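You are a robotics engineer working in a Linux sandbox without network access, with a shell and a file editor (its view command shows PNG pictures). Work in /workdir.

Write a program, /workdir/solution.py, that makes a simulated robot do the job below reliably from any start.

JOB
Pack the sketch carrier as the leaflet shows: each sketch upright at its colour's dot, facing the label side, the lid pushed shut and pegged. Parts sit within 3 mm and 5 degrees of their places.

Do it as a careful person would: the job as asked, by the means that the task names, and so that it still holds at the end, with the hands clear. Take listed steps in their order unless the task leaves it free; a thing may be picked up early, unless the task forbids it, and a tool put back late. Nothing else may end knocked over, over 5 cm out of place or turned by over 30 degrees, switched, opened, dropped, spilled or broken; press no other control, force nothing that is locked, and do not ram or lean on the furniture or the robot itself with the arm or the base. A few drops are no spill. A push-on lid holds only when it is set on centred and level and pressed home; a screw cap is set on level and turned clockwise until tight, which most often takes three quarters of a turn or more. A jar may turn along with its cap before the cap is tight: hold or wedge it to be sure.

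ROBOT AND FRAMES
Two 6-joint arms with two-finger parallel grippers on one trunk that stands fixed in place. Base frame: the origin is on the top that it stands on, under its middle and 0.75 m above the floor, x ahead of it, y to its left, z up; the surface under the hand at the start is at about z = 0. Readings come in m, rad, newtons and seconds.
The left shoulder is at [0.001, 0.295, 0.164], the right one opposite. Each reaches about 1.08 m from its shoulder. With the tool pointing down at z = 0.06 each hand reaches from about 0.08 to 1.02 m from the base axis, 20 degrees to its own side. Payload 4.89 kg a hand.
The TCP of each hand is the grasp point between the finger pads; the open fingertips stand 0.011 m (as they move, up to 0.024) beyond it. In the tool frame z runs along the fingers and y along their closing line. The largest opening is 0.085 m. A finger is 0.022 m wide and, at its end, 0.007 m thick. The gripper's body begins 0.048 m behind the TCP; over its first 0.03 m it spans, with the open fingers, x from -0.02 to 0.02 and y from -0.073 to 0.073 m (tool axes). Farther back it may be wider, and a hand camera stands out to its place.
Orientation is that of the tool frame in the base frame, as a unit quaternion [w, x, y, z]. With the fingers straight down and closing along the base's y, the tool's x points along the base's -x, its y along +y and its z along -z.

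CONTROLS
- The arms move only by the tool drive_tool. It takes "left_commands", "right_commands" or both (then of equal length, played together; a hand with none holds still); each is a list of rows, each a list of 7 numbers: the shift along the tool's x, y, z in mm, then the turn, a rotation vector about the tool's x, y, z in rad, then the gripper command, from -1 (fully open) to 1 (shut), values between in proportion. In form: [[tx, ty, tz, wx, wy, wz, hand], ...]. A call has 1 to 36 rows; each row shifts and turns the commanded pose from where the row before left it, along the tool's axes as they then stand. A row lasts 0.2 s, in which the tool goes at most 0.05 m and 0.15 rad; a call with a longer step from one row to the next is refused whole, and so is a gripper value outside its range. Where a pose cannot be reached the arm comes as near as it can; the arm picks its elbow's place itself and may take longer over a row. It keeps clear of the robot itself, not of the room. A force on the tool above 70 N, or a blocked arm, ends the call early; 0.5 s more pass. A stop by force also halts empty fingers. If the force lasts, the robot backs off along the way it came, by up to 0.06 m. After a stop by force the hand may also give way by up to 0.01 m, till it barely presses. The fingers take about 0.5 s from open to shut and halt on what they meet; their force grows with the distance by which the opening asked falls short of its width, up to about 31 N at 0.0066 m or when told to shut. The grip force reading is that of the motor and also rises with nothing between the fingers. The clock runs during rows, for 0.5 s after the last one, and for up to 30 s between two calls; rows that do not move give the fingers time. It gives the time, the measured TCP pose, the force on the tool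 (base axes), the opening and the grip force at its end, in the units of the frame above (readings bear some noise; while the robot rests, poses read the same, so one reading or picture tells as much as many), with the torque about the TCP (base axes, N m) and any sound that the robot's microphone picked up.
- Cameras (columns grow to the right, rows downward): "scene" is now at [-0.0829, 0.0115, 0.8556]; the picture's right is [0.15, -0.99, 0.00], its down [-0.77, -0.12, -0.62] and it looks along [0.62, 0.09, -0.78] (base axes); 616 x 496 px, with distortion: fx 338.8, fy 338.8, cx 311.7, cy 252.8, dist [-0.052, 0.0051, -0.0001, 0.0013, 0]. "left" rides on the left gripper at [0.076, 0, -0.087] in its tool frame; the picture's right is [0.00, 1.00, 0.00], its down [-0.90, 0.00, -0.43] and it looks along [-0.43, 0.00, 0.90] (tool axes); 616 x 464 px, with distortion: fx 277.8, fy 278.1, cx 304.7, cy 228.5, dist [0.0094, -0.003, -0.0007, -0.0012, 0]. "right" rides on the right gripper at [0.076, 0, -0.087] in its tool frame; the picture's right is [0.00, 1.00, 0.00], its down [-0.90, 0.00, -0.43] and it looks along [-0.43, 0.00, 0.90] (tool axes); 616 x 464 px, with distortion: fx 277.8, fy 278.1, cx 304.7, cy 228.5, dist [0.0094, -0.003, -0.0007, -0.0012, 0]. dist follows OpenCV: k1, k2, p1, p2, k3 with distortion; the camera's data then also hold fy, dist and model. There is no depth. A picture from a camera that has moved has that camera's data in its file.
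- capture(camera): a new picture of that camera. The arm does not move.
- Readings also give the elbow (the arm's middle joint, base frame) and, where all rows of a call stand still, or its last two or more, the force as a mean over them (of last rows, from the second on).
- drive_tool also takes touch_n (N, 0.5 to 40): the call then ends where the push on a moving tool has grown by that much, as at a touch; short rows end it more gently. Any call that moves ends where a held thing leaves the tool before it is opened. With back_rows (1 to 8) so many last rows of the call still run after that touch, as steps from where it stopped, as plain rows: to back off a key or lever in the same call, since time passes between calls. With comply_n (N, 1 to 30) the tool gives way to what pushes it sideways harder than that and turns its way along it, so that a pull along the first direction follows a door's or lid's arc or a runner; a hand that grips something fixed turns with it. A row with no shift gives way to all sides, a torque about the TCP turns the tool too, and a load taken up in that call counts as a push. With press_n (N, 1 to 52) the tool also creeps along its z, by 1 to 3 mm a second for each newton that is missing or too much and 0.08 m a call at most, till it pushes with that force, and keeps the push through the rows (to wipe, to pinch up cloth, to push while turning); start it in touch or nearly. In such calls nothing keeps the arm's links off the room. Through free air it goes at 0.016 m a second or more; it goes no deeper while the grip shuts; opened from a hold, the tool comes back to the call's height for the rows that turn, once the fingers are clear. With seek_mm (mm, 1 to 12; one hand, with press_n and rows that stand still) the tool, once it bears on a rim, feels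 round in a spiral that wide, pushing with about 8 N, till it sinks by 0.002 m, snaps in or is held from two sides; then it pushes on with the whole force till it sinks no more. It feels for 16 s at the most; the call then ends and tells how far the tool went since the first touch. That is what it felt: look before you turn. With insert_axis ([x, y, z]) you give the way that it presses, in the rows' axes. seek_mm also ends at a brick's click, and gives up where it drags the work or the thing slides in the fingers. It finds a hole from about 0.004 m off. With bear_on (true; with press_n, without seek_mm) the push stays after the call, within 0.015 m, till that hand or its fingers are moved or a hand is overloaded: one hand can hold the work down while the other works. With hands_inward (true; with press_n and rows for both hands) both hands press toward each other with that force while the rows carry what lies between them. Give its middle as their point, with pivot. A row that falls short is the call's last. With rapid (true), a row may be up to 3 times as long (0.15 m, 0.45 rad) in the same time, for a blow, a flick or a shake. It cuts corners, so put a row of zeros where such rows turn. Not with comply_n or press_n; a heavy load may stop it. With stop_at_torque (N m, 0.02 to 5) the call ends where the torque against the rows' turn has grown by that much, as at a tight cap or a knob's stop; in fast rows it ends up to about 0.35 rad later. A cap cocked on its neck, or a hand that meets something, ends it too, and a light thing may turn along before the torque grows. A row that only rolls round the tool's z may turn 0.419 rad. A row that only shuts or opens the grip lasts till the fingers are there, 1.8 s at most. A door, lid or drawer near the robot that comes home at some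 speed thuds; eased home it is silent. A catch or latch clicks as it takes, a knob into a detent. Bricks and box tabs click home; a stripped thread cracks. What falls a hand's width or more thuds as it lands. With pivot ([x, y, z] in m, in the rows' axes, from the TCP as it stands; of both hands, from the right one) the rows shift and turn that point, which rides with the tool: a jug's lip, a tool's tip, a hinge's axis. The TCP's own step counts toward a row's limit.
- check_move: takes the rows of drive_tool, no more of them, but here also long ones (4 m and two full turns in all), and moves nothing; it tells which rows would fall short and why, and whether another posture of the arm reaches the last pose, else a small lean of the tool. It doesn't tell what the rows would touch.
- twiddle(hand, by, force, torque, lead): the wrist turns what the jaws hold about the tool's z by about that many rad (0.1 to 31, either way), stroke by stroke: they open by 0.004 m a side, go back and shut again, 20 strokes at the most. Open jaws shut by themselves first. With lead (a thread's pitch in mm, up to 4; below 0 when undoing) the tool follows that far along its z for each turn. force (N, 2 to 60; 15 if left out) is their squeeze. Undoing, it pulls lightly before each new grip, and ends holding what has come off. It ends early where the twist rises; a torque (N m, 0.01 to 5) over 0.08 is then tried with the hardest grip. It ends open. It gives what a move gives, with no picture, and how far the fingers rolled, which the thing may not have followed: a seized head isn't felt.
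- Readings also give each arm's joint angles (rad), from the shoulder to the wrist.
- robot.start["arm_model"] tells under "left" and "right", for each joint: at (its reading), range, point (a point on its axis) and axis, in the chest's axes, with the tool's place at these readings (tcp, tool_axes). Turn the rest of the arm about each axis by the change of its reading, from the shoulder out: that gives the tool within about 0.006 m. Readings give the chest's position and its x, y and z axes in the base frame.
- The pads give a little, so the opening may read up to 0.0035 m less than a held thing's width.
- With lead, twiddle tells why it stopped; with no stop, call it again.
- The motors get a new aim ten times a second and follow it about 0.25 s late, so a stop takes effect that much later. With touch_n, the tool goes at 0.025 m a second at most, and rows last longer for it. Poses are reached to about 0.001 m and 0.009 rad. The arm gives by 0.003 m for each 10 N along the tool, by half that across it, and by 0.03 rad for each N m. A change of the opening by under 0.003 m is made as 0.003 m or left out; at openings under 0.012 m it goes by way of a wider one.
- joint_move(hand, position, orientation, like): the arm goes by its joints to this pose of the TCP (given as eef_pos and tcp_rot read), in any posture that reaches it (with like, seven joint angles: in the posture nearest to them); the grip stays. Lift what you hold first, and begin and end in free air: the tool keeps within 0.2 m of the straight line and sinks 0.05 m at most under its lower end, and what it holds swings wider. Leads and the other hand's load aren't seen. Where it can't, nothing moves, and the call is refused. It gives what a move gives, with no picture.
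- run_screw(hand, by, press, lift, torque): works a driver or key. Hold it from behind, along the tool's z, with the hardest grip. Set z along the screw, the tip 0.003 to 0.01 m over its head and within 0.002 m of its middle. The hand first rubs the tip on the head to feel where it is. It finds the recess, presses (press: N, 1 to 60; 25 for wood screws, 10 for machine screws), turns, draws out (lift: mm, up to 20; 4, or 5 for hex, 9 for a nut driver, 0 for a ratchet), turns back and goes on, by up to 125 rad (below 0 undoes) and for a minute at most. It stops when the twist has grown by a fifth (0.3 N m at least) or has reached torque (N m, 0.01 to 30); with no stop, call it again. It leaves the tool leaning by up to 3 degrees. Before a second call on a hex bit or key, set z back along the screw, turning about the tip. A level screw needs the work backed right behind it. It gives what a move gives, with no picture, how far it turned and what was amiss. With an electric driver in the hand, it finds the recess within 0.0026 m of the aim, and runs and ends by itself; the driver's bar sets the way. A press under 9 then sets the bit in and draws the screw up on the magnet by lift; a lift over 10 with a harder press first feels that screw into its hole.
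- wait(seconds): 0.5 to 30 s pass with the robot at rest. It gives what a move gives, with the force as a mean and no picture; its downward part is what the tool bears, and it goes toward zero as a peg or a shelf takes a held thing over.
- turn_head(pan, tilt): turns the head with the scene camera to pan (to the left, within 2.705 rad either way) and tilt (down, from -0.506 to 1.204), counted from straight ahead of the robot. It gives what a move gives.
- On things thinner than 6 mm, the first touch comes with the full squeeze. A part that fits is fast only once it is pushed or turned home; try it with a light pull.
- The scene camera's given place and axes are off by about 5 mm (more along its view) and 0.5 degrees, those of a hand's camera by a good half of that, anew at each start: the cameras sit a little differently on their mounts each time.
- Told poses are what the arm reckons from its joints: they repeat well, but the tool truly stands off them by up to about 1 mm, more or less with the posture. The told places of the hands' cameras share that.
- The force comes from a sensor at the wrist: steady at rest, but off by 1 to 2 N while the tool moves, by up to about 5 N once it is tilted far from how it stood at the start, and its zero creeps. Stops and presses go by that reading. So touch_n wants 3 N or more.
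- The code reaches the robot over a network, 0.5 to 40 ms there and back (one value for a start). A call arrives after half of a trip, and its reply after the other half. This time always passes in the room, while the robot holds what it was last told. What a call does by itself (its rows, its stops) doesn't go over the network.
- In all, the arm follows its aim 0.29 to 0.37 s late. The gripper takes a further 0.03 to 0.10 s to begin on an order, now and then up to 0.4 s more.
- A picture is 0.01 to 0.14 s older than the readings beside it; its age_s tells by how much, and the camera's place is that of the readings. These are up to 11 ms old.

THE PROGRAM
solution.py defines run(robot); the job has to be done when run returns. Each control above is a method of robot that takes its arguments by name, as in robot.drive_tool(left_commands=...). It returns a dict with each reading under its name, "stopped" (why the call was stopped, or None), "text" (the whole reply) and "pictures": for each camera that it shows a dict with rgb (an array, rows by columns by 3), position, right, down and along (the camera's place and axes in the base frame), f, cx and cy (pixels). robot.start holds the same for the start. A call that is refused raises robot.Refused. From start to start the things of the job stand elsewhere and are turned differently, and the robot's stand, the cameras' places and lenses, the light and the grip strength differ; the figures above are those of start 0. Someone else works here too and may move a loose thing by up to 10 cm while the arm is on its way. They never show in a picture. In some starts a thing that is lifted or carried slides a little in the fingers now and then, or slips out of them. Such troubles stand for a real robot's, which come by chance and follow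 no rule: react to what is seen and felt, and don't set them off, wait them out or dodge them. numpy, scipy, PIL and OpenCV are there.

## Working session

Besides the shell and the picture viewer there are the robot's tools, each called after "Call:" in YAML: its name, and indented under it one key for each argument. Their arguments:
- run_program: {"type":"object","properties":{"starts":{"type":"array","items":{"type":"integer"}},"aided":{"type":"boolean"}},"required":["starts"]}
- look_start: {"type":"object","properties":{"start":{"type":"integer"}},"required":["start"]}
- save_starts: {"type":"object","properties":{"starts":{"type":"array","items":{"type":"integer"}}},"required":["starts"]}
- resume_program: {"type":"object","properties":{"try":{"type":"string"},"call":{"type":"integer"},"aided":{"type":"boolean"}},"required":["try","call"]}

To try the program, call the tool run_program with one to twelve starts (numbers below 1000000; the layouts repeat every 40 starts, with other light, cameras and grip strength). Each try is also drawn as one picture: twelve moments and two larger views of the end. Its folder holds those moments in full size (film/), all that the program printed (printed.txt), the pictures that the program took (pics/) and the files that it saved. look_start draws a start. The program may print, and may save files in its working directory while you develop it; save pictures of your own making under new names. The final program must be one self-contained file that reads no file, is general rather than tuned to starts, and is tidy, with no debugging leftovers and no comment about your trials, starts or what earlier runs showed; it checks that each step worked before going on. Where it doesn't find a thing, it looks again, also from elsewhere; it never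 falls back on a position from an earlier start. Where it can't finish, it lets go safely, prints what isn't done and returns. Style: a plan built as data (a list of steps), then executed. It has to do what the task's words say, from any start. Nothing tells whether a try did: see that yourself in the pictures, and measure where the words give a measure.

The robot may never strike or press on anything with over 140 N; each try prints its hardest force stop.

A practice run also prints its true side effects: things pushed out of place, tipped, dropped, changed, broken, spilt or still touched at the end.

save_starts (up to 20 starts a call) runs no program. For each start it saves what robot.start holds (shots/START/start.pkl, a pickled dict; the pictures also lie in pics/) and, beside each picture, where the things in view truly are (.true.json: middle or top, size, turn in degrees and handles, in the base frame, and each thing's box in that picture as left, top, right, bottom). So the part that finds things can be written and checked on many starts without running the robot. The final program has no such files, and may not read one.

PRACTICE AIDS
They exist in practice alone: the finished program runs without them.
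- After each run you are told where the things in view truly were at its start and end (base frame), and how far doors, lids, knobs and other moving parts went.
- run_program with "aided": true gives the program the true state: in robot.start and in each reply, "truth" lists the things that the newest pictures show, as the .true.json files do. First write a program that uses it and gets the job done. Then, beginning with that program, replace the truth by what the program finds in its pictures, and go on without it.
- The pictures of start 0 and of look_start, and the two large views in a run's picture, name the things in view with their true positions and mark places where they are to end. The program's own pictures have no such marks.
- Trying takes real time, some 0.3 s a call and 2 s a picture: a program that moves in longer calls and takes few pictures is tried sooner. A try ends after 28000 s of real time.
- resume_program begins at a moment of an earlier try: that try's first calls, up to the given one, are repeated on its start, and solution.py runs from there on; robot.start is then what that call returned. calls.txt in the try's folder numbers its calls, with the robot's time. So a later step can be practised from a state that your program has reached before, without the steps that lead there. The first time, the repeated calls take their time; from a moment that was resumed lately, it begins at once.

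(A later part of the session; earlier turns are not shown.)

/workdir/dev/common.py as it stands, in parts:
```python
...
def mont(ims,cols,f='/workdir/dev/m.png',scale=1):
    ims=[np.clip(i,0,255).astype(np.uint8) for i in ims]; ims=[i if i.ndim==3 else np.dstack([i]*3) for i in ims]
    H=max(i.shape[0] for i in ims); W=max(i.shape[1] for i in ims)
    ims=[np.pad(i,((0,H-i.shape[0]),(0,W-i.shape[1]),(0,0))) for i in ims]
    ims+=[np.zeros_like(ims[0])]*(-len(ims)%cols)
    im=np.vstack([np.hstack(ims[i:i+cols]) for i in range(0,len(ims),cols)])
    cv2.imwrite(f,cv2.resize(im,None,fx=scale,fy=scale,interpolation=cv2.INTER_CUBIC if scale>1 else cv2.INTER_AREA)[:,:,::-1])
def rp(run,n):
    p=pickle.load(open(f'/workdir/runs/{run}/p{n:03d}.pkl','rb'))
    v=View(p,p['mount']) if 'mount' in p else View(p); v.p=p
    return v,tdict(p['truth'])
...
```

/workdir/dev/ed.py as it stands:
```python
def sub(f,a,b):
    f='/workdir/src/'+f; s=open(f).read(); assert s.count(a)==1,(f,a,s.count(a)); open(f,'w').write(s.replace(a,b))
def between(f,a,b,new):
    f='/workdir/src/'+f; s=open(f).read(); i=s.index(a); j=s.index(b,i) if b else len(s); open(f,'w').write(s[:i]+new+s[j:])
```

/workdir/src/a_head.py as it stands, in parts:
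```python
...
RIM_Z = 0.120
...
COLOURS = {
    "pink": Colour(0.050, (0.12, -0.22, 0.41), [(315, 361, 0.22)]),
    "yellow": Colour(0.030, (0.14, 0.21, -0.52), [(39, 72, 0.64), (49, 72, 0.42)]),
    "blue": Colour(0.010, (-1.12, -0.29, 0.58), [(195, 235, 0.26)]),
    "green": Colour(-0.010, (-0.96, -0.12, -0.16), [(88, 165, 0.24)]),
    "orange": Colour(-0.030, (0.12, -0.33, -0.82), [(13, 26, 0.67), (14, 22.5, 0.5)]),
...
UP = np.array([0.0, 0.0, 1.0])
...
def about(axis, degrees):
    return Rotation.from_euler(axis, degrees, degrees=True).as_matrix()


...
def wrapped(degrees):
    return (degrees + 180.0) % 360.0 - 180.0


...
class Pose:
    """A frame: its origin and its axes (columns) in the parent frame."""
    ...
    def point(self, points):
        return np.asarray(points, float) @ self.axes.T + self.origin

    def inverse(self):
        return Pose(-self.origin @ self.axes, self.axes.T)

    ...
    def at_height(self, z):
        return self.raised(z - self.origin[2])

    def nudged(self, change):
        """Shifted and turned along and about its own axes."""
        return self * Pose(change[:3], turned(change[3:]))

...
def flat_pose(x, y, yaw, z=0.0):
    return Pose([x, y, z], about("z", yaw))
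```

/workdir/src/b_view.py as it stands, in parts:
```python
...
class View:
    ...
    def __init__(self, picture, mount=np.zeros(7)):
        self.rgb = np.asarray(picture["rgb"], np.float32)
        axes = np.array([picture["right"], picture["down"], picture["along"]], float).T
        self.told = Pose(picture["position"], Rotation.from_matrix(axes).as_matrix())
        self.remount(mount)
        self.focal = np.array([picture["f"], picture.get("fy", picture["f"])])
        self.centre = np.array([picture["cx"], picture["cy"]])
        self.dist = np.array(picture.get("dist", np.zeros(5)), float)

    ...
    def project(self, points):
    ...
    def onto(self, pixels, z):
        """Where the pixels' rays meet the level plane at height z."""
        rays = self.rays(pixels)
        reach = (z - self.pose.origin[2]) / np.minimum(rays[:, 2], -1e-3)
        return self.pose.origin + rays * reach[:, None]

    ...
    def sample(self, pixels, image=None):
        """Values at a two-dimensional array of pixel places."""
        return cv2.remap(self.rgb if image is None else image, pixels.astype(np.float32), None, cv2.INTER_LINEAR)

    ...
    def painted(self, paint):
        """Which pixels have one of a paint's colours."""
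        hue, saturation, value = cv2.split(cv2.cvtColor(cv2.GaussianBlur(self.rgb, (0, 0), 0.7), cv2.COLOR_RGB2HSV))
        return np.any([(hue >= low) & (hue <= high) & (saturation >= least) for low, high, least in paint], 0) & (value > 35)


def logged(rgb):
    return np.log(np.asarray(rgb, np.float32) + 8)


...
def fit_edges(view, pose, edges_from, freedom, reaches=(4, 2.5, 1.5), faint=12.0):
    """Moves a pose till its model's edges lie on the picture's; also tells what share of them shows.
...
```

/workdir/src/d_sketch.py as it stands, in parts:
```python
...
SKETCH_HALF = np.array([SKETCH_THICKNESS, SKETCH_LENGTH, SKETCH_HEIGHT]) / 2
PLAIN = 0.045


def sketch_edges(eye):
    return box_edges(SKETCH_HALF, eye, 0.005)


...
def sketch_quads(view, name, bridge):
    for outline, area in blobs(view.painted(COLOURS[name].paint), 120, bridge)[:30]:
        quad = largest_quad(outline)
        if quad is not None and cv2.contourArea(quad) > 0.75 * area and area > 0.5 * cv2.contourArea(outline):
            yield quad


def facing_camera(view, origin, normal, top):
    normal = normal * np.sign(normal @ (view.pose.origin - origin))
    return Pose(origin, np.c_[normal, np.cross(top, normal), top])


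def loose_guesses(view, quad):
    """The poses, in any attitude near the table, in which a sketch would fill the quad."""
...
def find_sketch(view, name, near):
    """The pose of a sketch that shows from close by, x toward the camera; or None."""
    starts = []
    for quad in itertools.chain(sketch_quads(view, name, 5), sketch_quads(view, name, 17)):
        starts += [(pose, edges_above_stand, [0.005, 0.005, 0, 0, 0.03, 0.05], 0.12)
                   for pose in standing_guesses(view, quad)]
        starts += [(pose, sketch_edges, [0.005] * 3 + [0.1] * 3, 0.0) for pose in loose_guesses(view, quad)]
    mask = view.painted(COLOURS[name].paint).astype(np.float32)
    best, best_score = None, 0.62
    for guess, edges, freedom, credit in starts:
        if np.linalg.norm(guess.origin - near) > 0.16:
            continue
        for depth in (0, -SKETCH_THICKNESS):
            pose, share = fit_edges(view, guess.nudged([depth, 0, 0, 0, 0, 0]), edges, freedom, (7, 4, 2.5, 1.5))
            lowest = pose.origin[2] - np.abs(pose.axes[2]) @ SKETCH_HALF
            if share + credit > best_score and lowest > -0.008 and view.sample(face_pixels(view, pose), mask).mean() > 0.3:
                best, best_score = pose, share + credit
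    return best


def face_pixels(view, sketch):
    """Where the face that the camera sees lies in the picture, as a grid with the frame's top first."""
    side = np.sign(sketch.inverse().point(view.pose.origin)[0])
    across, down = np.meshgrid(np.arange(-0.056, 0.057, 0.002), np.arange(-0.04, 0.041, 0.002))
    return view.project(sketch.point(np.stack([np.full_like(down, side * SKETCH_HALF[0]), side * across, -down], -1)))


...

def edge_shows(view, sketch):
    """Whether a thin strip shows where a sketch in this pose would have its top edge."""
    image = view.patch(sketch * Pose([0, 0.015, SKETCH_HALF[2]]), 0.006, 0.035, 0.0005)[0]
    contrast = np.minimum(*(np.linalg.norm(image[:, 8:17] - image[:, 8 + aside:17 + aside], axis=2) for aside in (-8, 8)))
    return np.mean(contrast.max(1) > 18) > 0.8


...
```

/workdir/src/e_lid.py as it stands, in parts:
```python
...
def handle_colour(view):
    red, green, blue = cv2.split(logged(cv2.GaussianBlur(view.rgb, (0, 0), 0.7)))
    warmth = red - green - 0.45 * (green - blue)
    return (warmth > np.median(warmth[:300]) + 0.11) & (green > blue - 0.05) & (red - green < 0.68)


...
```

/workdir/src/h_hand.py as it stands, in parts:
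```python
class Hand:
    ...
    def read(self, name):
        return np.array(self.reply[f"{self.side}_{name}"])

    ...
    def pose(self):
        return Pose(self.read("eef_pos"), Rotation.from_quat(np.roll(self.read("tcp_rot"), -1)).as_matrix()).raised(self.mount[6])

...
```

Call:
run_program:
  starts: [2,6,13,23,27]
  aided: true

```text
start 2: the program ran to its end; ended at 227 s after 121 calls; force stops 0; side effects: none; picture: runs/021_start2/film.png
truly, at the start (base frame, m): pink sea sketch middle [0.511, -0.22, 0.056], turned 90.0 degrees; yellow sea sketch middle [0.401, 0.355, 0.056], turned 90.0 degrees; blue sea sketch middle [0.401, -0.22, 0.056], turned 90.0 degrees; green sea sketch middle [0.511, 0.355, 0.056], turned 90.0 degrees; orange sea sketch middle [0.621, -0.22, 0.056], turned 90.0 degrees; purple sea sketch middle [0.621, 0.355, 0.056], turned 90.0 degrees; sliding lid middle [0.588, 0.186, 0.023], turned 90.0 degrees; locking peg middle [0.589, -0.125, 0.027], turned 112.0 degrees; sketch carrier middle [0.465, 0.006, 0.065], turned 90.0 degrees; sketch carrier work board middle [0.5, 0.05, 0.015], turned 90.0 degrees; sketch carrier leaflet middle [0.189, 0.066, 0.133], turned 84.0 degrees
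truly, at the end (base frame, m): pink sea sketch middle [0.508, -0.145, 0.056], turned 90.0 degrees; yellow sea sketch middle [0.5, 0.166, 0.015], turned 90.0 degrees; blue sea sketch middle [0.399, -0.215, 0.056], turned 90.0 degrees; green sea sketch middle [0.432, 0.048, 0.116], turned 109.0 degrees; orange sea sketch middle [0.545, -0.094, 0.055], turned 73.0 degrees; purple sea sketch middle [0.457, 0.152, 0.015], turned 90.0 degrees; sliding lid middle [0.588, 0.186, 0.023], turned 90.0 degrees; locking peg middle [0.589, -0.125, 0.027], turned 112.0 degrees; sketch carrier leaflet middle [0.191, 0.066, 0.133], turned 83.0 degrees

start 6: the program ran to its end; ended at 237 s after 123 calls; force stops 0; side effects: none; picture: runs/021_start6/film.png
truly, at the start (base frame, m): pink sea sketch middle [0.561, -0.22, 0.056], turned 90.0 degrees; yellow sea sketch middle [0.451, 0.355, 0.056], turned 90.0 degrees; blue sea sketch middle [0.451, -0.22, 0.056], turned 90.0 degrees; green sea sketch middle [0.561, 0.355, 0.056], turned 90.0 degrees; orange sea sketch middle [0.671, -0.22, 0.056], turned 90.0 degrees; purple sea sketch middle [0.671, 0.355, 0.056], turned 90.0 degrees; sliding lid middle [0.673, 0.2, 0.023], turned 2.0 degrees; locking peg middle [0.618, -0.034, 0.027], turned -103.0 degrees; sketch carrier middle [0.515, 0.006, 0.065], turned 90.0 degrees; sketch carrier work board middle [0.55, 0.05, 0.015], turned 90.0 degrees; sketch carrier leaflet middle [0.216, 0.048, 0.133], turned 85.0 degrees
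truly, at the end (base frame, m): pink sea sketch middle [0.498, -0.164, 0.022], turned 93.0 degrees; yellow sea sketch middle [0.548, 0.17, 0.012], turned 88.0 degrees; blue sea sketch middle [0.45, -0.236, 0.056], turned 90.0 degrees; green sea sketch middle [0.504, 0.284, 0.023], turned 91.0 degrees; orange sea sketch middle [0.632, -0.11, 0.023], turned 83.0 degrees; purple sea sketch middle [0.507, 0.156, 0.015], turned 90.0 degrees; sliding lid middle [0.673, 0.2, 0.023], turned 2.0 degrees; locking peg middle [0.618, -0.034, 0.027], turned -103.0 degrees; sketch carrier leaflet middle [0.216, 0.048, 0.133], turned 85.0 degrees

start 13: the program ran to its end; ended at 237 s after 123 calls; force stops 0; side effects: none; picture: runs/021_start13/film.png
truly, at the start (base frame, m): pink sea sketch middle [0.611, -0.17, 0.056], turned 90.0 degrees; yellow sea sketch middle [0.501, 0.405, 0.056], turned 90.0 degrees; blue sea sketch middle [0.501, -0.17, 0.056], turned 90.0 degrees; green sea sketch middle [0.611, 0.405, 0.056], turned 90.0 degrees; orange sea sketch middle [0.721, -0.17, 0.056], turned 90.0 degrees; purple sea sketch middle [0.721, 0.405, 0.056], turned 90.0 degrees; sliding lid middle [0.692, 0.25, 0.023], turned 176.0 degrees; locking peg middle [0.694, -0.076, 0.027], turned -45.0 degrees; sketch carrier middle [0.565, 0.056, 0.065], turned 90.0 degrees; sketch carrier work board middle [0.6, 0.1, 0.015], turned 90.0 degrees; sketch carrier leaflet middle [0.307, -0.025, 0.133], turned 90.0 degrees
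truly, at the end (base frame, m): pink sea sketch middle [0.614, 0.042, 0.127], turned 94.0 degrees; yellow sea sketch middle [0.502, 0.412, 0.056], turned 90.0 degrees; blue sea sketch middle [0.589, 0.043, 0.124], turned 94.0 degrees; green sea sketch middle [0.609, 0.21, 0.025], turned 171.0 degrees; orange sea sketch middle [0.632, -0.113, 0.026], turned 94.0 degrees; purple sea sketch middle [0.601, 0.301, 0.029], turned 68.0 degrees; sliding lid middle [0.692, 0.25, 0.023], turned 177.0 degrees; locking peg middle [0.694, -0.076, 0.027], turned -45.0 degrees; sketch carrier leaflet middle [0.307, -0.025, 0.133], turned 90.0 degrees

start 23: the program ran to its end; ended at 229 s after 121 calls; force stops 0; side effects: none; picture: runs/021_start23/film.png
truly, at the start (base frame, m): pink sea sketch middle [0.611, -0.32, 0.056], turned 90.0 degrees; yellow sea sketch middle [0.501, 0.255, 0.056], turned 90.0 degrees; blue sea sketch middle [0.501, -0.32, 0.056], turned 90.0 degrees; green sea sketch middle [0.611, 0.255, 0.056], turned 90.0 degrees; orange sea sketch middle [0.721, -0.32, 0.056], turned 90.0 degrees; purple sea sketch middle [0.721, 0.255, 0.056], turned 90.0 degrees; sliding lid middle [0.688, 0.086, 0.023], turned 90.0 degrees; locking peg middle [0.731, -0.138, 0.027], turned 146.0 degrees; sketch carrier middle [0.565, -0.094, 0.065], turned 90.0 degrees; sketch carrier work board middle [0.6, -0.05, 0.015], turned 90.0 degrees; sketch carrier leaflet middle [0.274, -0.048, 0.133], turned 85.0 degrees
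truly, at the end (base frame, m): pink sea sketch middle [0.56, -0.266, 0.021], turned 89.0 degrees; yellow sea sketch middle [0.5, 0.256, 0.056], turned 90.0 degrees; blue sea sketch middle [0.499, -0.315, 0.056], turned 90.0 degrees; green sea sketch middle [0.528, 0.093, 0.012], turned -107.0 degrees; orange sea sketch middle [0.654, -0.294, 0.023], turned 90.0 degrees; purple sea sketch middle [0.588, 0.233, 0.028], turned 13.0 degrees; sliding lid middle [0.688, 0.086, 0.023], turned 90.0 degrees; locking peg middle [0.731, -0.138, 0.027], turned 146.0 degrees; sketch carrier leaflet middle [0.274, -0.048, 0.133], turned 85.0 degrees

start 27: the program ran to its end; ended at 246 s after 123 calls; force stops 0; side effects: none; picture: runs/021_start27/film.png
truly, at the start (base frame, m): pink sea sketch middle [0.561, -0.17, 0.056], turned 90.0 degrees; yellow sea sketch middle [0.451, 0.405, 0.056], turned 90.0 degrees; blue sea sketch middle [0.451, -0.17, 0.056], turned 90.0 degrees; green sea sketch middle [0.561, 0.405, 0.056], turned 90.0 degrees; orange sea sketch middle [0.671, -0.17, 0.056], turned 90.0 degrees; purple sea sketch middle [0.671, 0.405, 0.056], turned 90.0 degrees; sliding lid middle [0.638, 0.236, 0.023], turned 90.0 degrees; locking peg middle [0.704, -0.011, 0.027], turned -67.0 degrees; sketch carrier middle [0.515, 0.056, 0.065], turned 90.0 degrees; sketch carrier work board middle [0.55, 0.1, 0.015], turned 90.0 degrees; sketch carrier leaflet middle [0.235, 0.152, 0.133], turned 93.0 degrees
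truly, at the end (base frame, m): pink sea sketch middle [0.558, -0.167, 0.055], turned 90.0 degrees; yellow sea sketch middle [0.549, 0.199, 0.015], turned 88.0 degrees; blue sea sketch middle [0.506, 0.042, 0.117], turned 45.0 degrees; green sea sketch middle [0.571, 0.236, 0.028], turned 169.0 degrees; orange sea sketch middle [0.577, -0.084, 0.052], turned 94.0 degrees; purple sea sketch middle [0.459, 0.168, 0.064], turned 83.0 degrees; sliding lid middle [0.638, 0.236, 0.023], turned 90.0 degrees; locking peg middle [0.704, -0.011, 0.027], turned -67.0 degrees; sketch carrier leaflet middle [0.245, 0.153, 0.133], turned 91.0 degrees
```

```bash
cd /workdir/dev; cat > fallset.py <<'EOF'
from common import *
SET={}
for s in (2,6,13,23,27):
    r=f'021_start{s}'; tag=None; T={}
    for l in open(f'/workdir/runs/{r}/log.txt'):
        w=l.split()
        if w[0] in('FACE','WIDE','CLOSE'): tag=(w[1],w[0]+''.join(w[2:]))
        elif w[0]=='PIC':
            T.update(rp(r,int(w[1]))[1])
            if tag: SET.setdefault((r,tag[0]),{})[tag[1]]=(int(w[1]),T.get(tag[0])); tag=None
if __name__=='__main__':
    ims=[]
    for (r,name),d in SET.items():
        if r in('021_start2','021_start13'):
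            v=rp(r,d['FACE1'][0])[0]; p=find_sketch(rp(r,d['FACE-1'][0])[0],name,np.array(d['FACE1'][1]['centre']))
            p=p*flat_pose(0,0,180)
            a,dn=np.meshgrid(np.arange(-0.0625,0.0625,0.0006),np.arange(-0.045,0.045,0.0006))
            ims.append(v.sample(v.project(p.point(np.stack([0*a+0.0015,a,-dn],-1)))))
    mont(ims,6,f='/workdir/dev/m2.png')
    mont([rp(r,d['CLOSE'][0])[0].rgb[:340,130:490] for (r,name),d in SET.items() if 'CLOSE' in d],6,scale=0.62)
    print([(r[9:],n,d['CLOSE'][1]['tilt']) for (r,n),d in SET.items() if 'CLOSE' in d])
EOF
python3 fallset.py
```

```text
[('2', 'yellow', 86), ('2', 'green', 83), ('2', 'orange', 12), ('2', 'purple', 94), ('6', 'pink', 77), ('6', 'yellow', 90), ('6', 'green', 84), ('6', 'orange', 90), ('6', 'purple', 90), ('13', 'pink', 46), ('13', 'blue', 49), ('13', 'green', 90), ('13', 'orange', 71), ('13', 'purple', 102), ('23', 'pink', 104), ('23', 'green', 90), ('23', 'orange', 76), ('23', 'purple', 93), ('27', 'yellow', 86), ('27', 'blue', 49), ('27', 'green', 88), ('27', 'orange', 25), ('27', 'purple', 92)]
```

View /workdir/dev/m2.png

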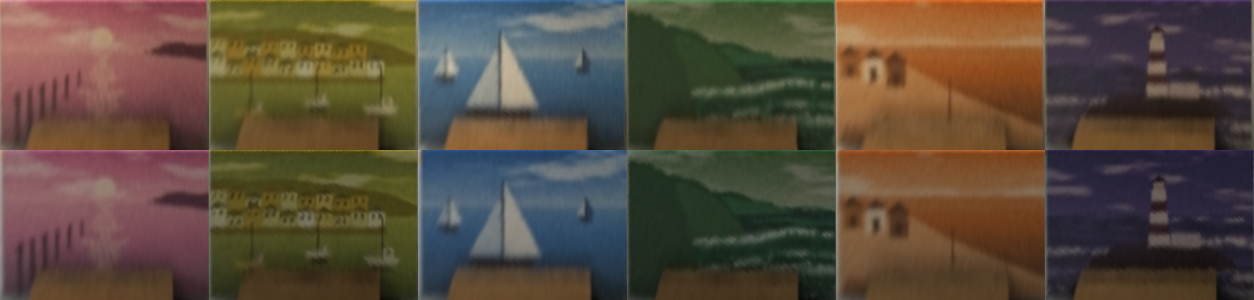

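View /workdir/dev/m.png

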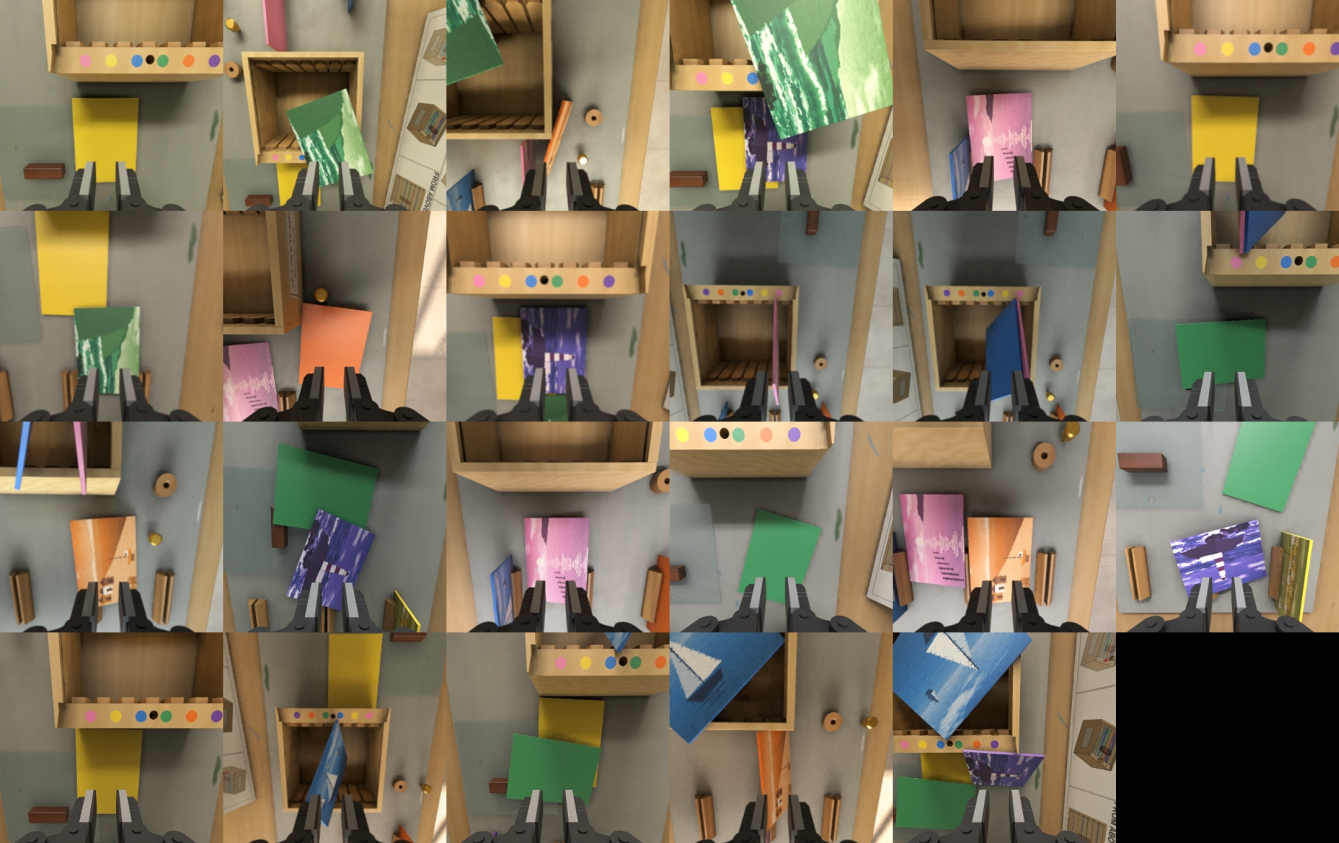

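```bash
cd /workdir; cat > /tmp/e.py <<'EOF'
exec(open('dev/ed.py').read())
between('d_sketch.py','def face_pixels','def edge_shows','''def face_points(view, sketch):
    """A grid of points on the face that the camera sees, the frame's top first."""
    side = np.sign(sketch.inverse().point(view.pose.origin)[0])
    across, down = np.meshgrid(np.arange(-29, 30) * FACE_CELL, np.arange(-21, 22) * FACE_CELL)
    return sketch.point(np.stack([np.full_like(down, side * SKETCH_HALF[0]), side * across, -down], -1))


def face_image(view, sketch):
    """The face that the camera sees, as far down as a stand leaves it free."""
    return logged(view.sample(view.project(face_points(view, sketch)[:FACE_ROWS]), view.softened))


def detail_of(face):
    """How busy a face is; a sketch's back stays under PLAIN."""
    detail = cv2.GaussianBlur(face, (0, 0), 1) - cv2.GaussianBlur(face, (0, 0), 4)
    return np.percentile(np.abs(detail).max(2), 80)


def face_matches(view, face, middle, reach):
    """The level poses within reach of middle in which the picture is most like a painted face, with the likeness."""
    image, matches = logged(view.softened), []
    for yaw in range(0, 360, 10):
        frame = Pose(middle, about("z", yaw) @ about("x", 180))
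        patch, points = view.patch(frame, reach + 0.06, reach + 0.06, 2 * FACE_CELL, image)
        small = face[::2, ::2]
        _, likeness, _, (column, row) = cv2.minMaxLoc(cv2.matchTemplate(patch, small, cv2.TM_CCOEFF_NORMED))
        top = -frame.axes[:, 1]
        origin = points[row, column] + frame.axes @ [29 * FACE_CELL, 21 * FACE_CELL, 0]
        matches.append((likeness, facing_camera(view, origin, UP, top)))
    return sorted(matches, key=lambda match: -match[0])


def fit_face(view, face, guess):
    """Moves a pose till the picture shows the painted face there; also tells how alike the two are (1 at best)."""
    def levelled(image, blur):
        image = cv2.GaussianBlur(image, (0, 0), blur) - cv2.GaussianBlur(image, (0, 0), 5 * blur)
        return image.ravel() / (np.linalg.norm(image) + 1e-6)

    freedom = np.array([0.01, 0.004, 0.004, 0.08, 0.15, 0.15])
    for blur in (3, 1.5, 0.8):
        wanted = levelled(face, blur)

        def misses(change):
            return np.r_[levelled(face_image(view, guess.nudged((change - 1) * freedom)), blur) - wanted, 0.01 * (change - 1)]

        fit = least_squares(misses, np.ones(6), diff_step=0.05, max_nfev=8)
        guess = guess.nudged((fit.x - 1) * freedom)
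    return guess, 1 - fit.cost


''')
sub('d_sketch.py','PLAIN = 0.045\n','FACE_CELL, FACE_ROWS = 0.002, 30\nPLAIN = 0.045\n')
sub('d_sketch.py','view.sample(face_pixels(view, pose), mask)','view.sample(view.project(face_points(view, pose)), mask)')
sub('b_view.py','''        axes = np.array([picture["right"]''','''        self.softened = cv2.GaussianBlur(self.rgb, (0, 0), 0.7)
        axes = np.array([picture["right"]''')
sub('b_view.py','cv2.cvtColor(cv2.GaussianBlur(self.rgb, (0, 0), 0.7), cv2','cv2.cvtColor(self.softened, cv2')
sub('e_lid.py','logged(cv2.GaussianBlur(view.rgb, (0, 0), 0.7))','logged(view.softened)')
EOF
python3 /tmp/e.py; cd dev; cat > t_fall2.py <<'EOF'
from fallset import *
FACE={}
for (r,name),d in SET.items():
    vb=rp(r,d['FACE-1'][0])[0]; p=find_sketch(vb,name,np.array(d['FACE1'][1]['centre']))
    if p is None: print('no back',r,name); continue
    FACE[r,name]=face_image(rp(r,d['FACE1'][0])[0],p)
    if __name__=='__main__' and r=='021_start2': print(name,'detail %.3f %.3f'%(detail_of(face_image(vb,p)),detail_of(FACE[r,name])))
def err(p,t): return '%s t%.0f/%d'%(np.round((p.origin-t['centre'])*1000),np.degrees(np.arccos(abs(p.axes[2,2]))),min(t['tilt'],180-t['tilt']))
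if __name__=='__main__':
  for (r,name),d in SET.items():
    if 'CLOSE' not in d or (r,name) not in FACE: continue
    t=d['CLOSE'][1]; c=np.array(t['centre']); out=f"{r[9:]} {name} z{c[2]*1000:.0f}"
    for key in ('WIDE','CLOSE'):
        v=rp(r,d[key][0])[0]; t0=time.time()
        mid=v.onto(v.centre-[0,60],0.02)[0] if key=='WIDE' else c
        ms=sorted(sum((face_matches(v,FACE[r,name],[mid[0],mid[1],z],0.3 if key=='WIDE' else 0.08)[:2] for z in (0.02,0.12)),[]),key=lambda m:-m[0])
        fits=[fit_face(v,FACE[r,name],m[1]) for m in ms[:3]]; p,l=max(fits,key=lambda f:f[1])
        q,sh=fit_edges(v,p,sketch_edges,[0.003]*3+[0.05]*3)
        out+=f" | m{ms[0][0]:.2f} l{l:.2f}"+(f" {err(p,t)} > {err(q,t)} s{sh:.2f}" if l>0.5 else '')+f' {time.time()-t0:.1f}s'
    print(out)
EOF
python3 t_fall2.py
```

```text
pink detail 0.011 0.094
yellow detail 0.015 0.159
blue detail 0.014 0.154
green detail 0.012 0.167
orange detail 0.018 0.161
purple detail 0.011 0.151
2 yellow z15 | m0.32 l0.49 1.1s | m0.27 l0.38 0.6s
2 green z116 | m0.93 l0.99 [-0.  0.  1.] t82/83 > [ 1. -1.  0.] t83/83 s0.98 1.1s | m0.76 l0.82 [ 2. -2.  4.] t90/83 > [ 1. -2. -2.] t89/83 s0.70 0.4s
2 orange z55 | m0.65 l0.20 1.1s | m0.59 l0.46 0.7s
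2 purple z15 | m0.43 l0.95 [ 1.  1. -0.] t89/86 > [ 0. -0.  1.] t86/86 s0.83 1.2s | m0.43 l0.60 [2. 2. 2.] t83/86 > [ 3. -1.  2.] t81/86 s0.50 0.7s
6 pink z22 | m0.84 l0.39 1.3s | m0.75 l0.38 0.6s
6 yellow z12 | m0.33 l0.49 1.3s | m0.31 l0.43 0.8s
6 green z23 | m0.77 l0.57 [-208.   12.  112.] t30/84 > [-207.   12.  112.] t30/84 s0.04 1.2s | m0.73 l0.68 [ 2. -6. 47.] t65/84 > [ 3. -6. 47.] t67/84 s0.29 0.7s
6 orange z23 | m0.73 l0.32 1.3s | m0.68 l0.31 0.6s
6 purple z15 | m0.40 l0.26 1.4s | m0.43 l0.76 [ 3. -0.  2.] t80/90 > [ 2. -1. -2.] t85/90 s0.63 0.5s
13 pink z127 | m0.69 l0.39 1.2s | m0.66 l0.51 [ 28. -37. -15.] t71/46 > [ 29. -42. -24.] t71/46 s0.31 0.7s
13 blue z124 | m0.54 l0.42 1.2s | m0.50 l0.38 0.7s
13 green z27 | m0.77 l0.55 [-272.  128.  108.] t69/90 > [-271.  128.  107.] t68/90 s0.03 1.4s | m0.68 l0.53 [ -16. -154.   86.] t43/90 > [ -15. -154.   84.] t45/90 s0.09 0.6s
13 orange z26 | m0.85 l0.98 [-2.  3. 20.] t67/71 > [-1.  0.  3.] t70/71 s0.98 1.3s | m0.69 l0.44 0.7s
13 purple z29 | m0.36 l0.90 [ 2.  1. -1.] t78/78 > [  2.  -0. -11.] t85/78 s0.73 1.3s | m0.66 l0.82 [  2.   3. -11.] t87/78 > [  1.   2. -12.] t87/78 s0.52 0.6s
23 pink z23 | m0.80 l0.34 1.4s | m0.74 l0.70 [56. 77. 67.] t48/76 > [53. 77. 70.] t48/76 s0.20 0.6s
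23 green z12 | m0.76 l0.55 [-191.  112.   96.] t30/90 > [-191.  111.   95.] t29/90 s0.05 1.2s | m0.71 l0.54 [ -43. -138.   99.] t59/90 > [ -42. -134.  101.] t54/90 s0.06 0.6s
23 orange z23 | m0.86 l0.95 [-4.  6. 28.] t73/76 > [-0. -1. -0.] t76/76 s0.91 1.2s | m0.58 l0.45 0.7s
23 purple z28 | m0.35 l0.32 1.4s | m0.60 l0.77 [ 1.  3. -6.] t60/87 > [ 1.  3. -3.] t63/87 s0.43 0.7s
27 yellow z15 | m0.37 l0.51 [-212.  107.  -34.] t74/86 > [-215.  109.  -40.] t74/86 s0.26 1.3s | m0.29 l0.43 0.7s
27 blue z127 | m0.53 l0.29 1.3s | m0.48 l0.34 0.7s
27 green z28 | m0.77 l0.53 [-378.  144.   -9.] t70/88 > [-377.  145.  -10.] t67/88 s0.10 1.3s | m0.71 l0.49 0.6s
27 orange z52 | m0.64 l0.30 1.3s | m0.63 l0.28 0.5s
27 purple z64 | m0.55 l0.85 [-2.  1. -8.] t62/88 > [-2. -0. -3.] t56/88 s0.50 1.1s | m0.33 l0.27 0.4s
```

```bash
cd /workdir/dev; cat > t_fall3.py <<'EOF'
from fallset import *
ims=[]
L=[(r,name,d['WIDE'][0],d['CLOSE'][1]) for (r,name),d in SET.items() if 'CLOSE' in d and name in('orange','pink') and 60<d['CLOSE'][1]['tilt']<120]
for r,name,k in [('020_start12','pink',14),('020_start12','orange',18),('020_start20','orange',18),('020_start26','orange',18),('017_start21','orange',38),('017_start22','orange',38)]:
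    L.append((r,name,k,rp(r,k)[1][name]))
for r,name,k,t in L:
    v=rp(r,k)[0]; px=v.project(np.array(t['centre'])).astype(int)
    hsv=cv2.cvtColor(v.softened,cv2.COLOR_RGB2HSV)
    crop=lambda im: cv2.getRectSubPix(im.astype(np.float32),(150,150),tuple(map(float,px)))
    h=np.clip((hsv[...,0]-15)/25,0,1) if name=='orange' else np.clip((wrapped(hsv[...,0])+60)/100,0,1)
    ims.append(np.vstack([crop(v.rgb),crop(np.dstack([h*255]*3)),crop(np.dstack([v.painted(COLOURS[name].paint)*255]*3))]))
mont(ims,11,scale=0.85)
EOF
python3 t_fall3.py
```

```text
(no output)
```

View /workdir/dev/m.png

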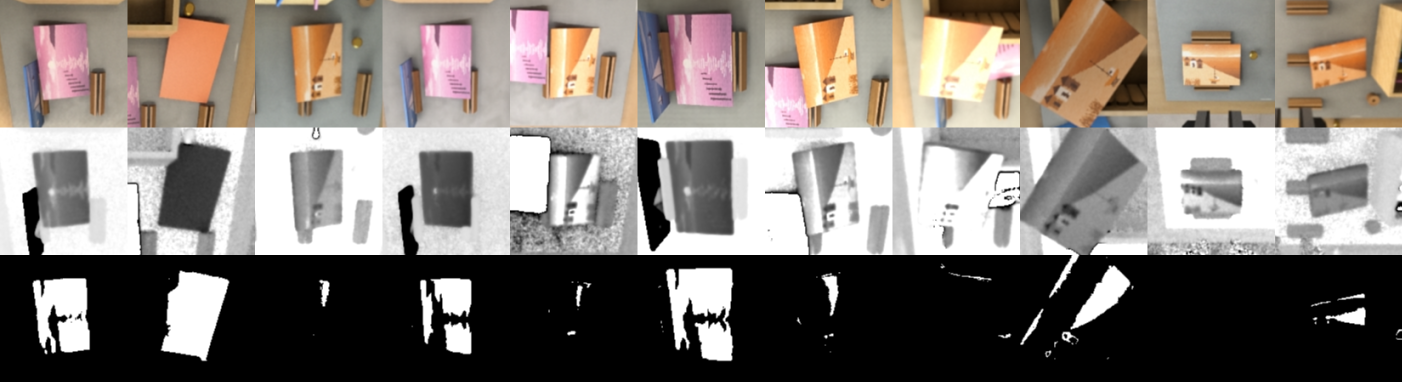

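```bash
cd /workdir; cp -r src dev/src_017; git mv 2>/dev/null; mv src/l_plan.py src/m_plan.py; mv src/k_lidpeg.py src/l_lidpeg.py
cat > /tmp/e.py <<'EOF'
exec(open('dev/ed.py').read())
between('d_sketch.py','def face_matches','def edge_shows','''def relief(image, blur):
    """An image without its finest grain and its broad shading."""
    return cv2.GaussianBlur(image, (0, 0), blur) - cv2.GaussianBlur(image, (0, 0), 5 * blur)


def face_guesses(view, face, middle, reach):
    """The level poses within reach of middle in which the picture is most like a painted face."""
    wanted, matches = relief(face, 1.6)[4:-2:2, 4:-4:2], []
    for yaw, z in itertools.product(range(0, 360, 10), (0.022, RIM_Z)):
        frame = Pose(middle, about("z", yaw) @ about("x", 180)).at_height(z)
        patch, points = view.patch(frame, reach + 0.06, reach + 0.06, 2 * FACE_CELL, view.softened)
        _, likeness, _, (column, row) = cv2.minMaxLoc(cv2.matchTemplate(relief(logged(patch), 0.8), wanted, cv2.TM_CCOEFF_NORMED))
        origin = points[row, column] + frame.axes @ [25 * FACE_CELL, 17 * FACE_CELL, 0]
        matches.append((likeness, facing_camera(view, origin, UP, -frame.axes[:, 1])))
    return [pose for _, pose in sorted(matches, key=lambda match: -match[0])[:4]]


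def fit_face(view, face, guess):
    """Moves a pose till the picture shows the painted face there; also tells how alike the two are (1 at best)."""
    def pattern(image, blur):
        values = relief(image, blur).ravel()
        return values / (np.linalg.norm(values) + 1e-6)

    freedom = np.array([0.02, 0.004, 0.004, 0.08, 0.15, 0.15])
    for blur in (3, 1.5, 0.8):
        wanted = pattern(face, blur)

        def misses(change):
            return np.r_[pattern(face_image(view, guess.nudged((change - 1) * freedom)), blur) - wanted, 0.01 * (change - 1)]

        fit = least_squares(misses, np.ones(6), diff_step=0.05, max_nfev=8)
        guess = guess.nudged((fit.x - 1) * freedom)
    return guess, 1 - fit.cost


def fit_painted_side(view, face, guess):
    """The pose of a sketch whose painted face shows, whichever way up the guess has it, and how sure that is."""
    pose, likeness = max((fit_face(view, face, guess * Pose(np.zeros(3), about("x", turn))) for turn in (0, 180)), key=lambda fit: fit[1])
    pose, share = fit_edges(view, pose, sketch_edges, [0.003] * 3 + [0.05] * 3)
    return pose, min(likeness, (likeness + share) / 2)


def fit_plain_side(view, name, guess):
    """The pose of a sketch whose back shows, and how sure that is."""
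    pose, share = fit_edges(view, guess.nudged([-SKETCH_HALF[0], 0, 0, 0, 0, 0]), sketch_edges, [0.005] * 3 + [0.1] * 3, (7, 4, 2.5, 1.5))
    cover = view.sample(view.project(face_points(view, pose)), view.painted(COLOURS[name].paint).astype(np.float32)).mean()
    return pose * flat_pose(0, 0, 180), share * cover * (detail_of(face_image(view, pose)) < 1.5 * PLAIN)


def find_fallen(view, name, face, near, reach, guesses=()):
    """The pose of a sketch that lies or leans within reach of a point, and how sure that is; its top is open if its back shows."""
    guesses = [*guesses, *face_guesses(view, face, near, reach)]
    for quad in itertools.chain(sketch_quads(view, name, 5), sketch_quads(view, name, 17)):
        guesses += loose_guesses(view, quad)
    fits = [(None, 0.0)]
    for guess in guesses:
        if np.linalg.norm((guess.origin - near)[:2]) < 1.5 * reach:
            guess = facing_camera(view, guess.origin, guess.axes[:, 0], guess.axes[:, 2])
            fits += [fit_plain_side(view, name, guess)]
            fits += [fit_painted_side(view, face, guess)] if detail_of(face_image(view, guess)) > PLAIN else []
    return max((fit for fit in fits if fit[0] is None or -0.01 < lowest_z(fit[0]) < RIM_Z + 0.02), key=lambda fit: fit[1])


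''')
sub('d_sketch.py','''            lowest = pose.origin[2] - np.abs(pose.axes[2]) @ SKETCH_HALF
            if share + credit > best_score and lowest > -0.008 and view.sample(view.project(face_points(view, pose)), mask).mean() > 0.3:
''','''            cover = view.sample(view.project(face_points(view, pose)), mask).mean()
            if share + credit > best_score and lowest_z(pose) > -0.008 and cover > 0.3:
''')
sub('d_sketch.py','def sketch_edges(eye):','''def lowest_z(sketch):
    return sketch.origin[2] - np.abs(sketch.axes[2]) @ SKETCH_HALF


def sketch_edges(eye):''')
EOF
python3 /tmp/e.py; cd dev; cat > t_fall4.py <<'EOF'
from t_fall2 import *
L=[(r,name,d['WIDE'][0],d['CLOSE'][1],FACE[r,name]) for (r,name),d in SET.items() if 'CLOSE' in d]
for r,name,k in [('020_start12','pink',14),('020_start12','orange',18),('020_start20','orange',18),('020_start26','orange',18),('017_start21','orange',38),('017_start22','orange',38),('020_start0','green',17),('020_start0','purple',19),('020_start3','green',17),('020_start5','purple',19),('020_start12','yellow',15),('020_start12','blue',16),('020_start26','blue',16),('020_start20','yellow',15),('020_start20','pink',14)]:
    L.append((r,name,k,rp(r,k)[1][name],FACE['021_start2',name]))
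for r,name,k,t,face in L:
    v=rp(r,k)[0]; t0=time.time()
    p,s=find_fallen(v,name,face,v.onto(v.centre-[0,60],0.02)[0],0.3)
    print(r,name,k,f"z{t['centre'][2]*1000:.0f} {s:.2f}",p and err(p,t),p and ('face' if p.axes[:,0]@(v.pose.origin-p.origin)>0 else 'back'),f'{time.time()-t0:.1f}s')
EOF
python3 t_fall4.py
```

```text
021_start2 yellow 19 z15 1.00 [-0.  0.  1.] t86/86 back 2.5s
021_start2 green 26 z116 0.98 [ 1. -1.  0.] t83/83 face 2.1s
021_start2 orange 30 z55 0.35 [ 258. -344.   82.] t77/12 face 1.1s
021_start2 purple 34 z15 0.89 [ 0. -0.  1.] t86/86 face 1.8s
021_start6 pink 16 z22 0.97 [-1.  1. -1.] t77/77 face 2.2s
021_start6 yellow 20 z12 0.99 [ 1. -1.  2.] t90/90 back 3.0s
021_start6 green 27 z23 0.30 [ 487. -240.   97.] t86/84 face 2.6s
021_start6 orange 31 z23 0.92 [-0.  1. -0.] t89/90 back 2.0s
021_start6 purple 35 z15 0.91 [ 1. -0.  1.] t89/90 face 2.4s
021_start13 pink 16 z127 0.44 [-240. -263.    1.] t85/46 face 1.3s
021_start13 blue 23 z124 0.23 [ 171. -515.   31.] t80/49 face 2.0s
021_start13 green 27 z27 0.99 [ 1. -0.  0.] t90/90 back 1.5s
021_start13 orange 31 z26 0.97 [-1.  0.  3.] t70/71 face 1.4s
021_start13 purple 35 z29 0.82 [ 1. -0. -9.] t85/78 face 2.6s
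021_start23 pink 16 z23 0.96 [0. 1. 0.] t75/76 face 2.4s
021_start23 green 26 z12 0.99 [1. 2. 4.] t88/90 back 1.4s
021_start23 orange 30 z23 0.88 [-2.  0.  5.] t76/76 face 1.1s
021_start23 purple 34 z28 0.24 [  47. -332.   35.] t86/87 face 1.2s
021_start27 yellow 19 z15 0.95 [0. 1. 2.] t88/86 back 2.4s
021_start27 blue 23 z127 0.00 None None 1.8s
021_start27 green 27 z28 1.00 [-1.  1.  2.] t87/88 back 1.6s
021_start27 orange 31 z52 0.39 [ 150. -134.   -3.] t60/25 face 1.6s
021_start27 purple 35 z64 0.87 [-1.  1.  0.] t88/88 face 3.0s
020_start12 pink 14 z21 0.94 [ 1.  1. -0.] t78/79 face 3.2s
020_start12 orange 18 z25 0.96 [-0.  0.  1.] t73/73 face 2.0s
020_start20 orange 18 z114 0.84 [0. 2. 4.] t88/88 face 1.4s
020_start26 orange 18 z119 0.98 [ 1. -1.  1.] t83/82 face 1.4s
017_start21 orange 38 z21 0.97 [ 1. -1.  2.] t80/79 face 2.0s
017_start22 orange 38 z25 0.96 [-1. -1.  2.] t90/90 face 3.2s
020_start0 green 17 z25 0.82 [0. 1. 2.] t88/88 face 2.2s
020_start0 purple 19 z116 0.96 [0. 0. 1.] t80/80 face 2.4s
020_start3 green 17 z12 0.78 [ 1. -1. -1.] t78/90 face 2.3s
020_start5 purple 19 z24 0.97 [-0.  0.  2.] t80/79 face 1.9s
020_start12 yellow 15 z30 0.51 [-157. -307.  109.] t79/74 face 2.4s
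020_start12 blue 16 z9 0.95 [-1. -0. -1.] t81/81 face 2.6s
020_start26 blue 16 z27 0.93 [ 0. -1.  1.] t69/70 face 2.6s
020_start20 yellow 15 z26 0.49 [-227. -386.   90.] t88/89 face 1.5s
020_start20 pink 14 z82 0.39 [ 186. -105.  -47.] t60/76 face 1.5s
```

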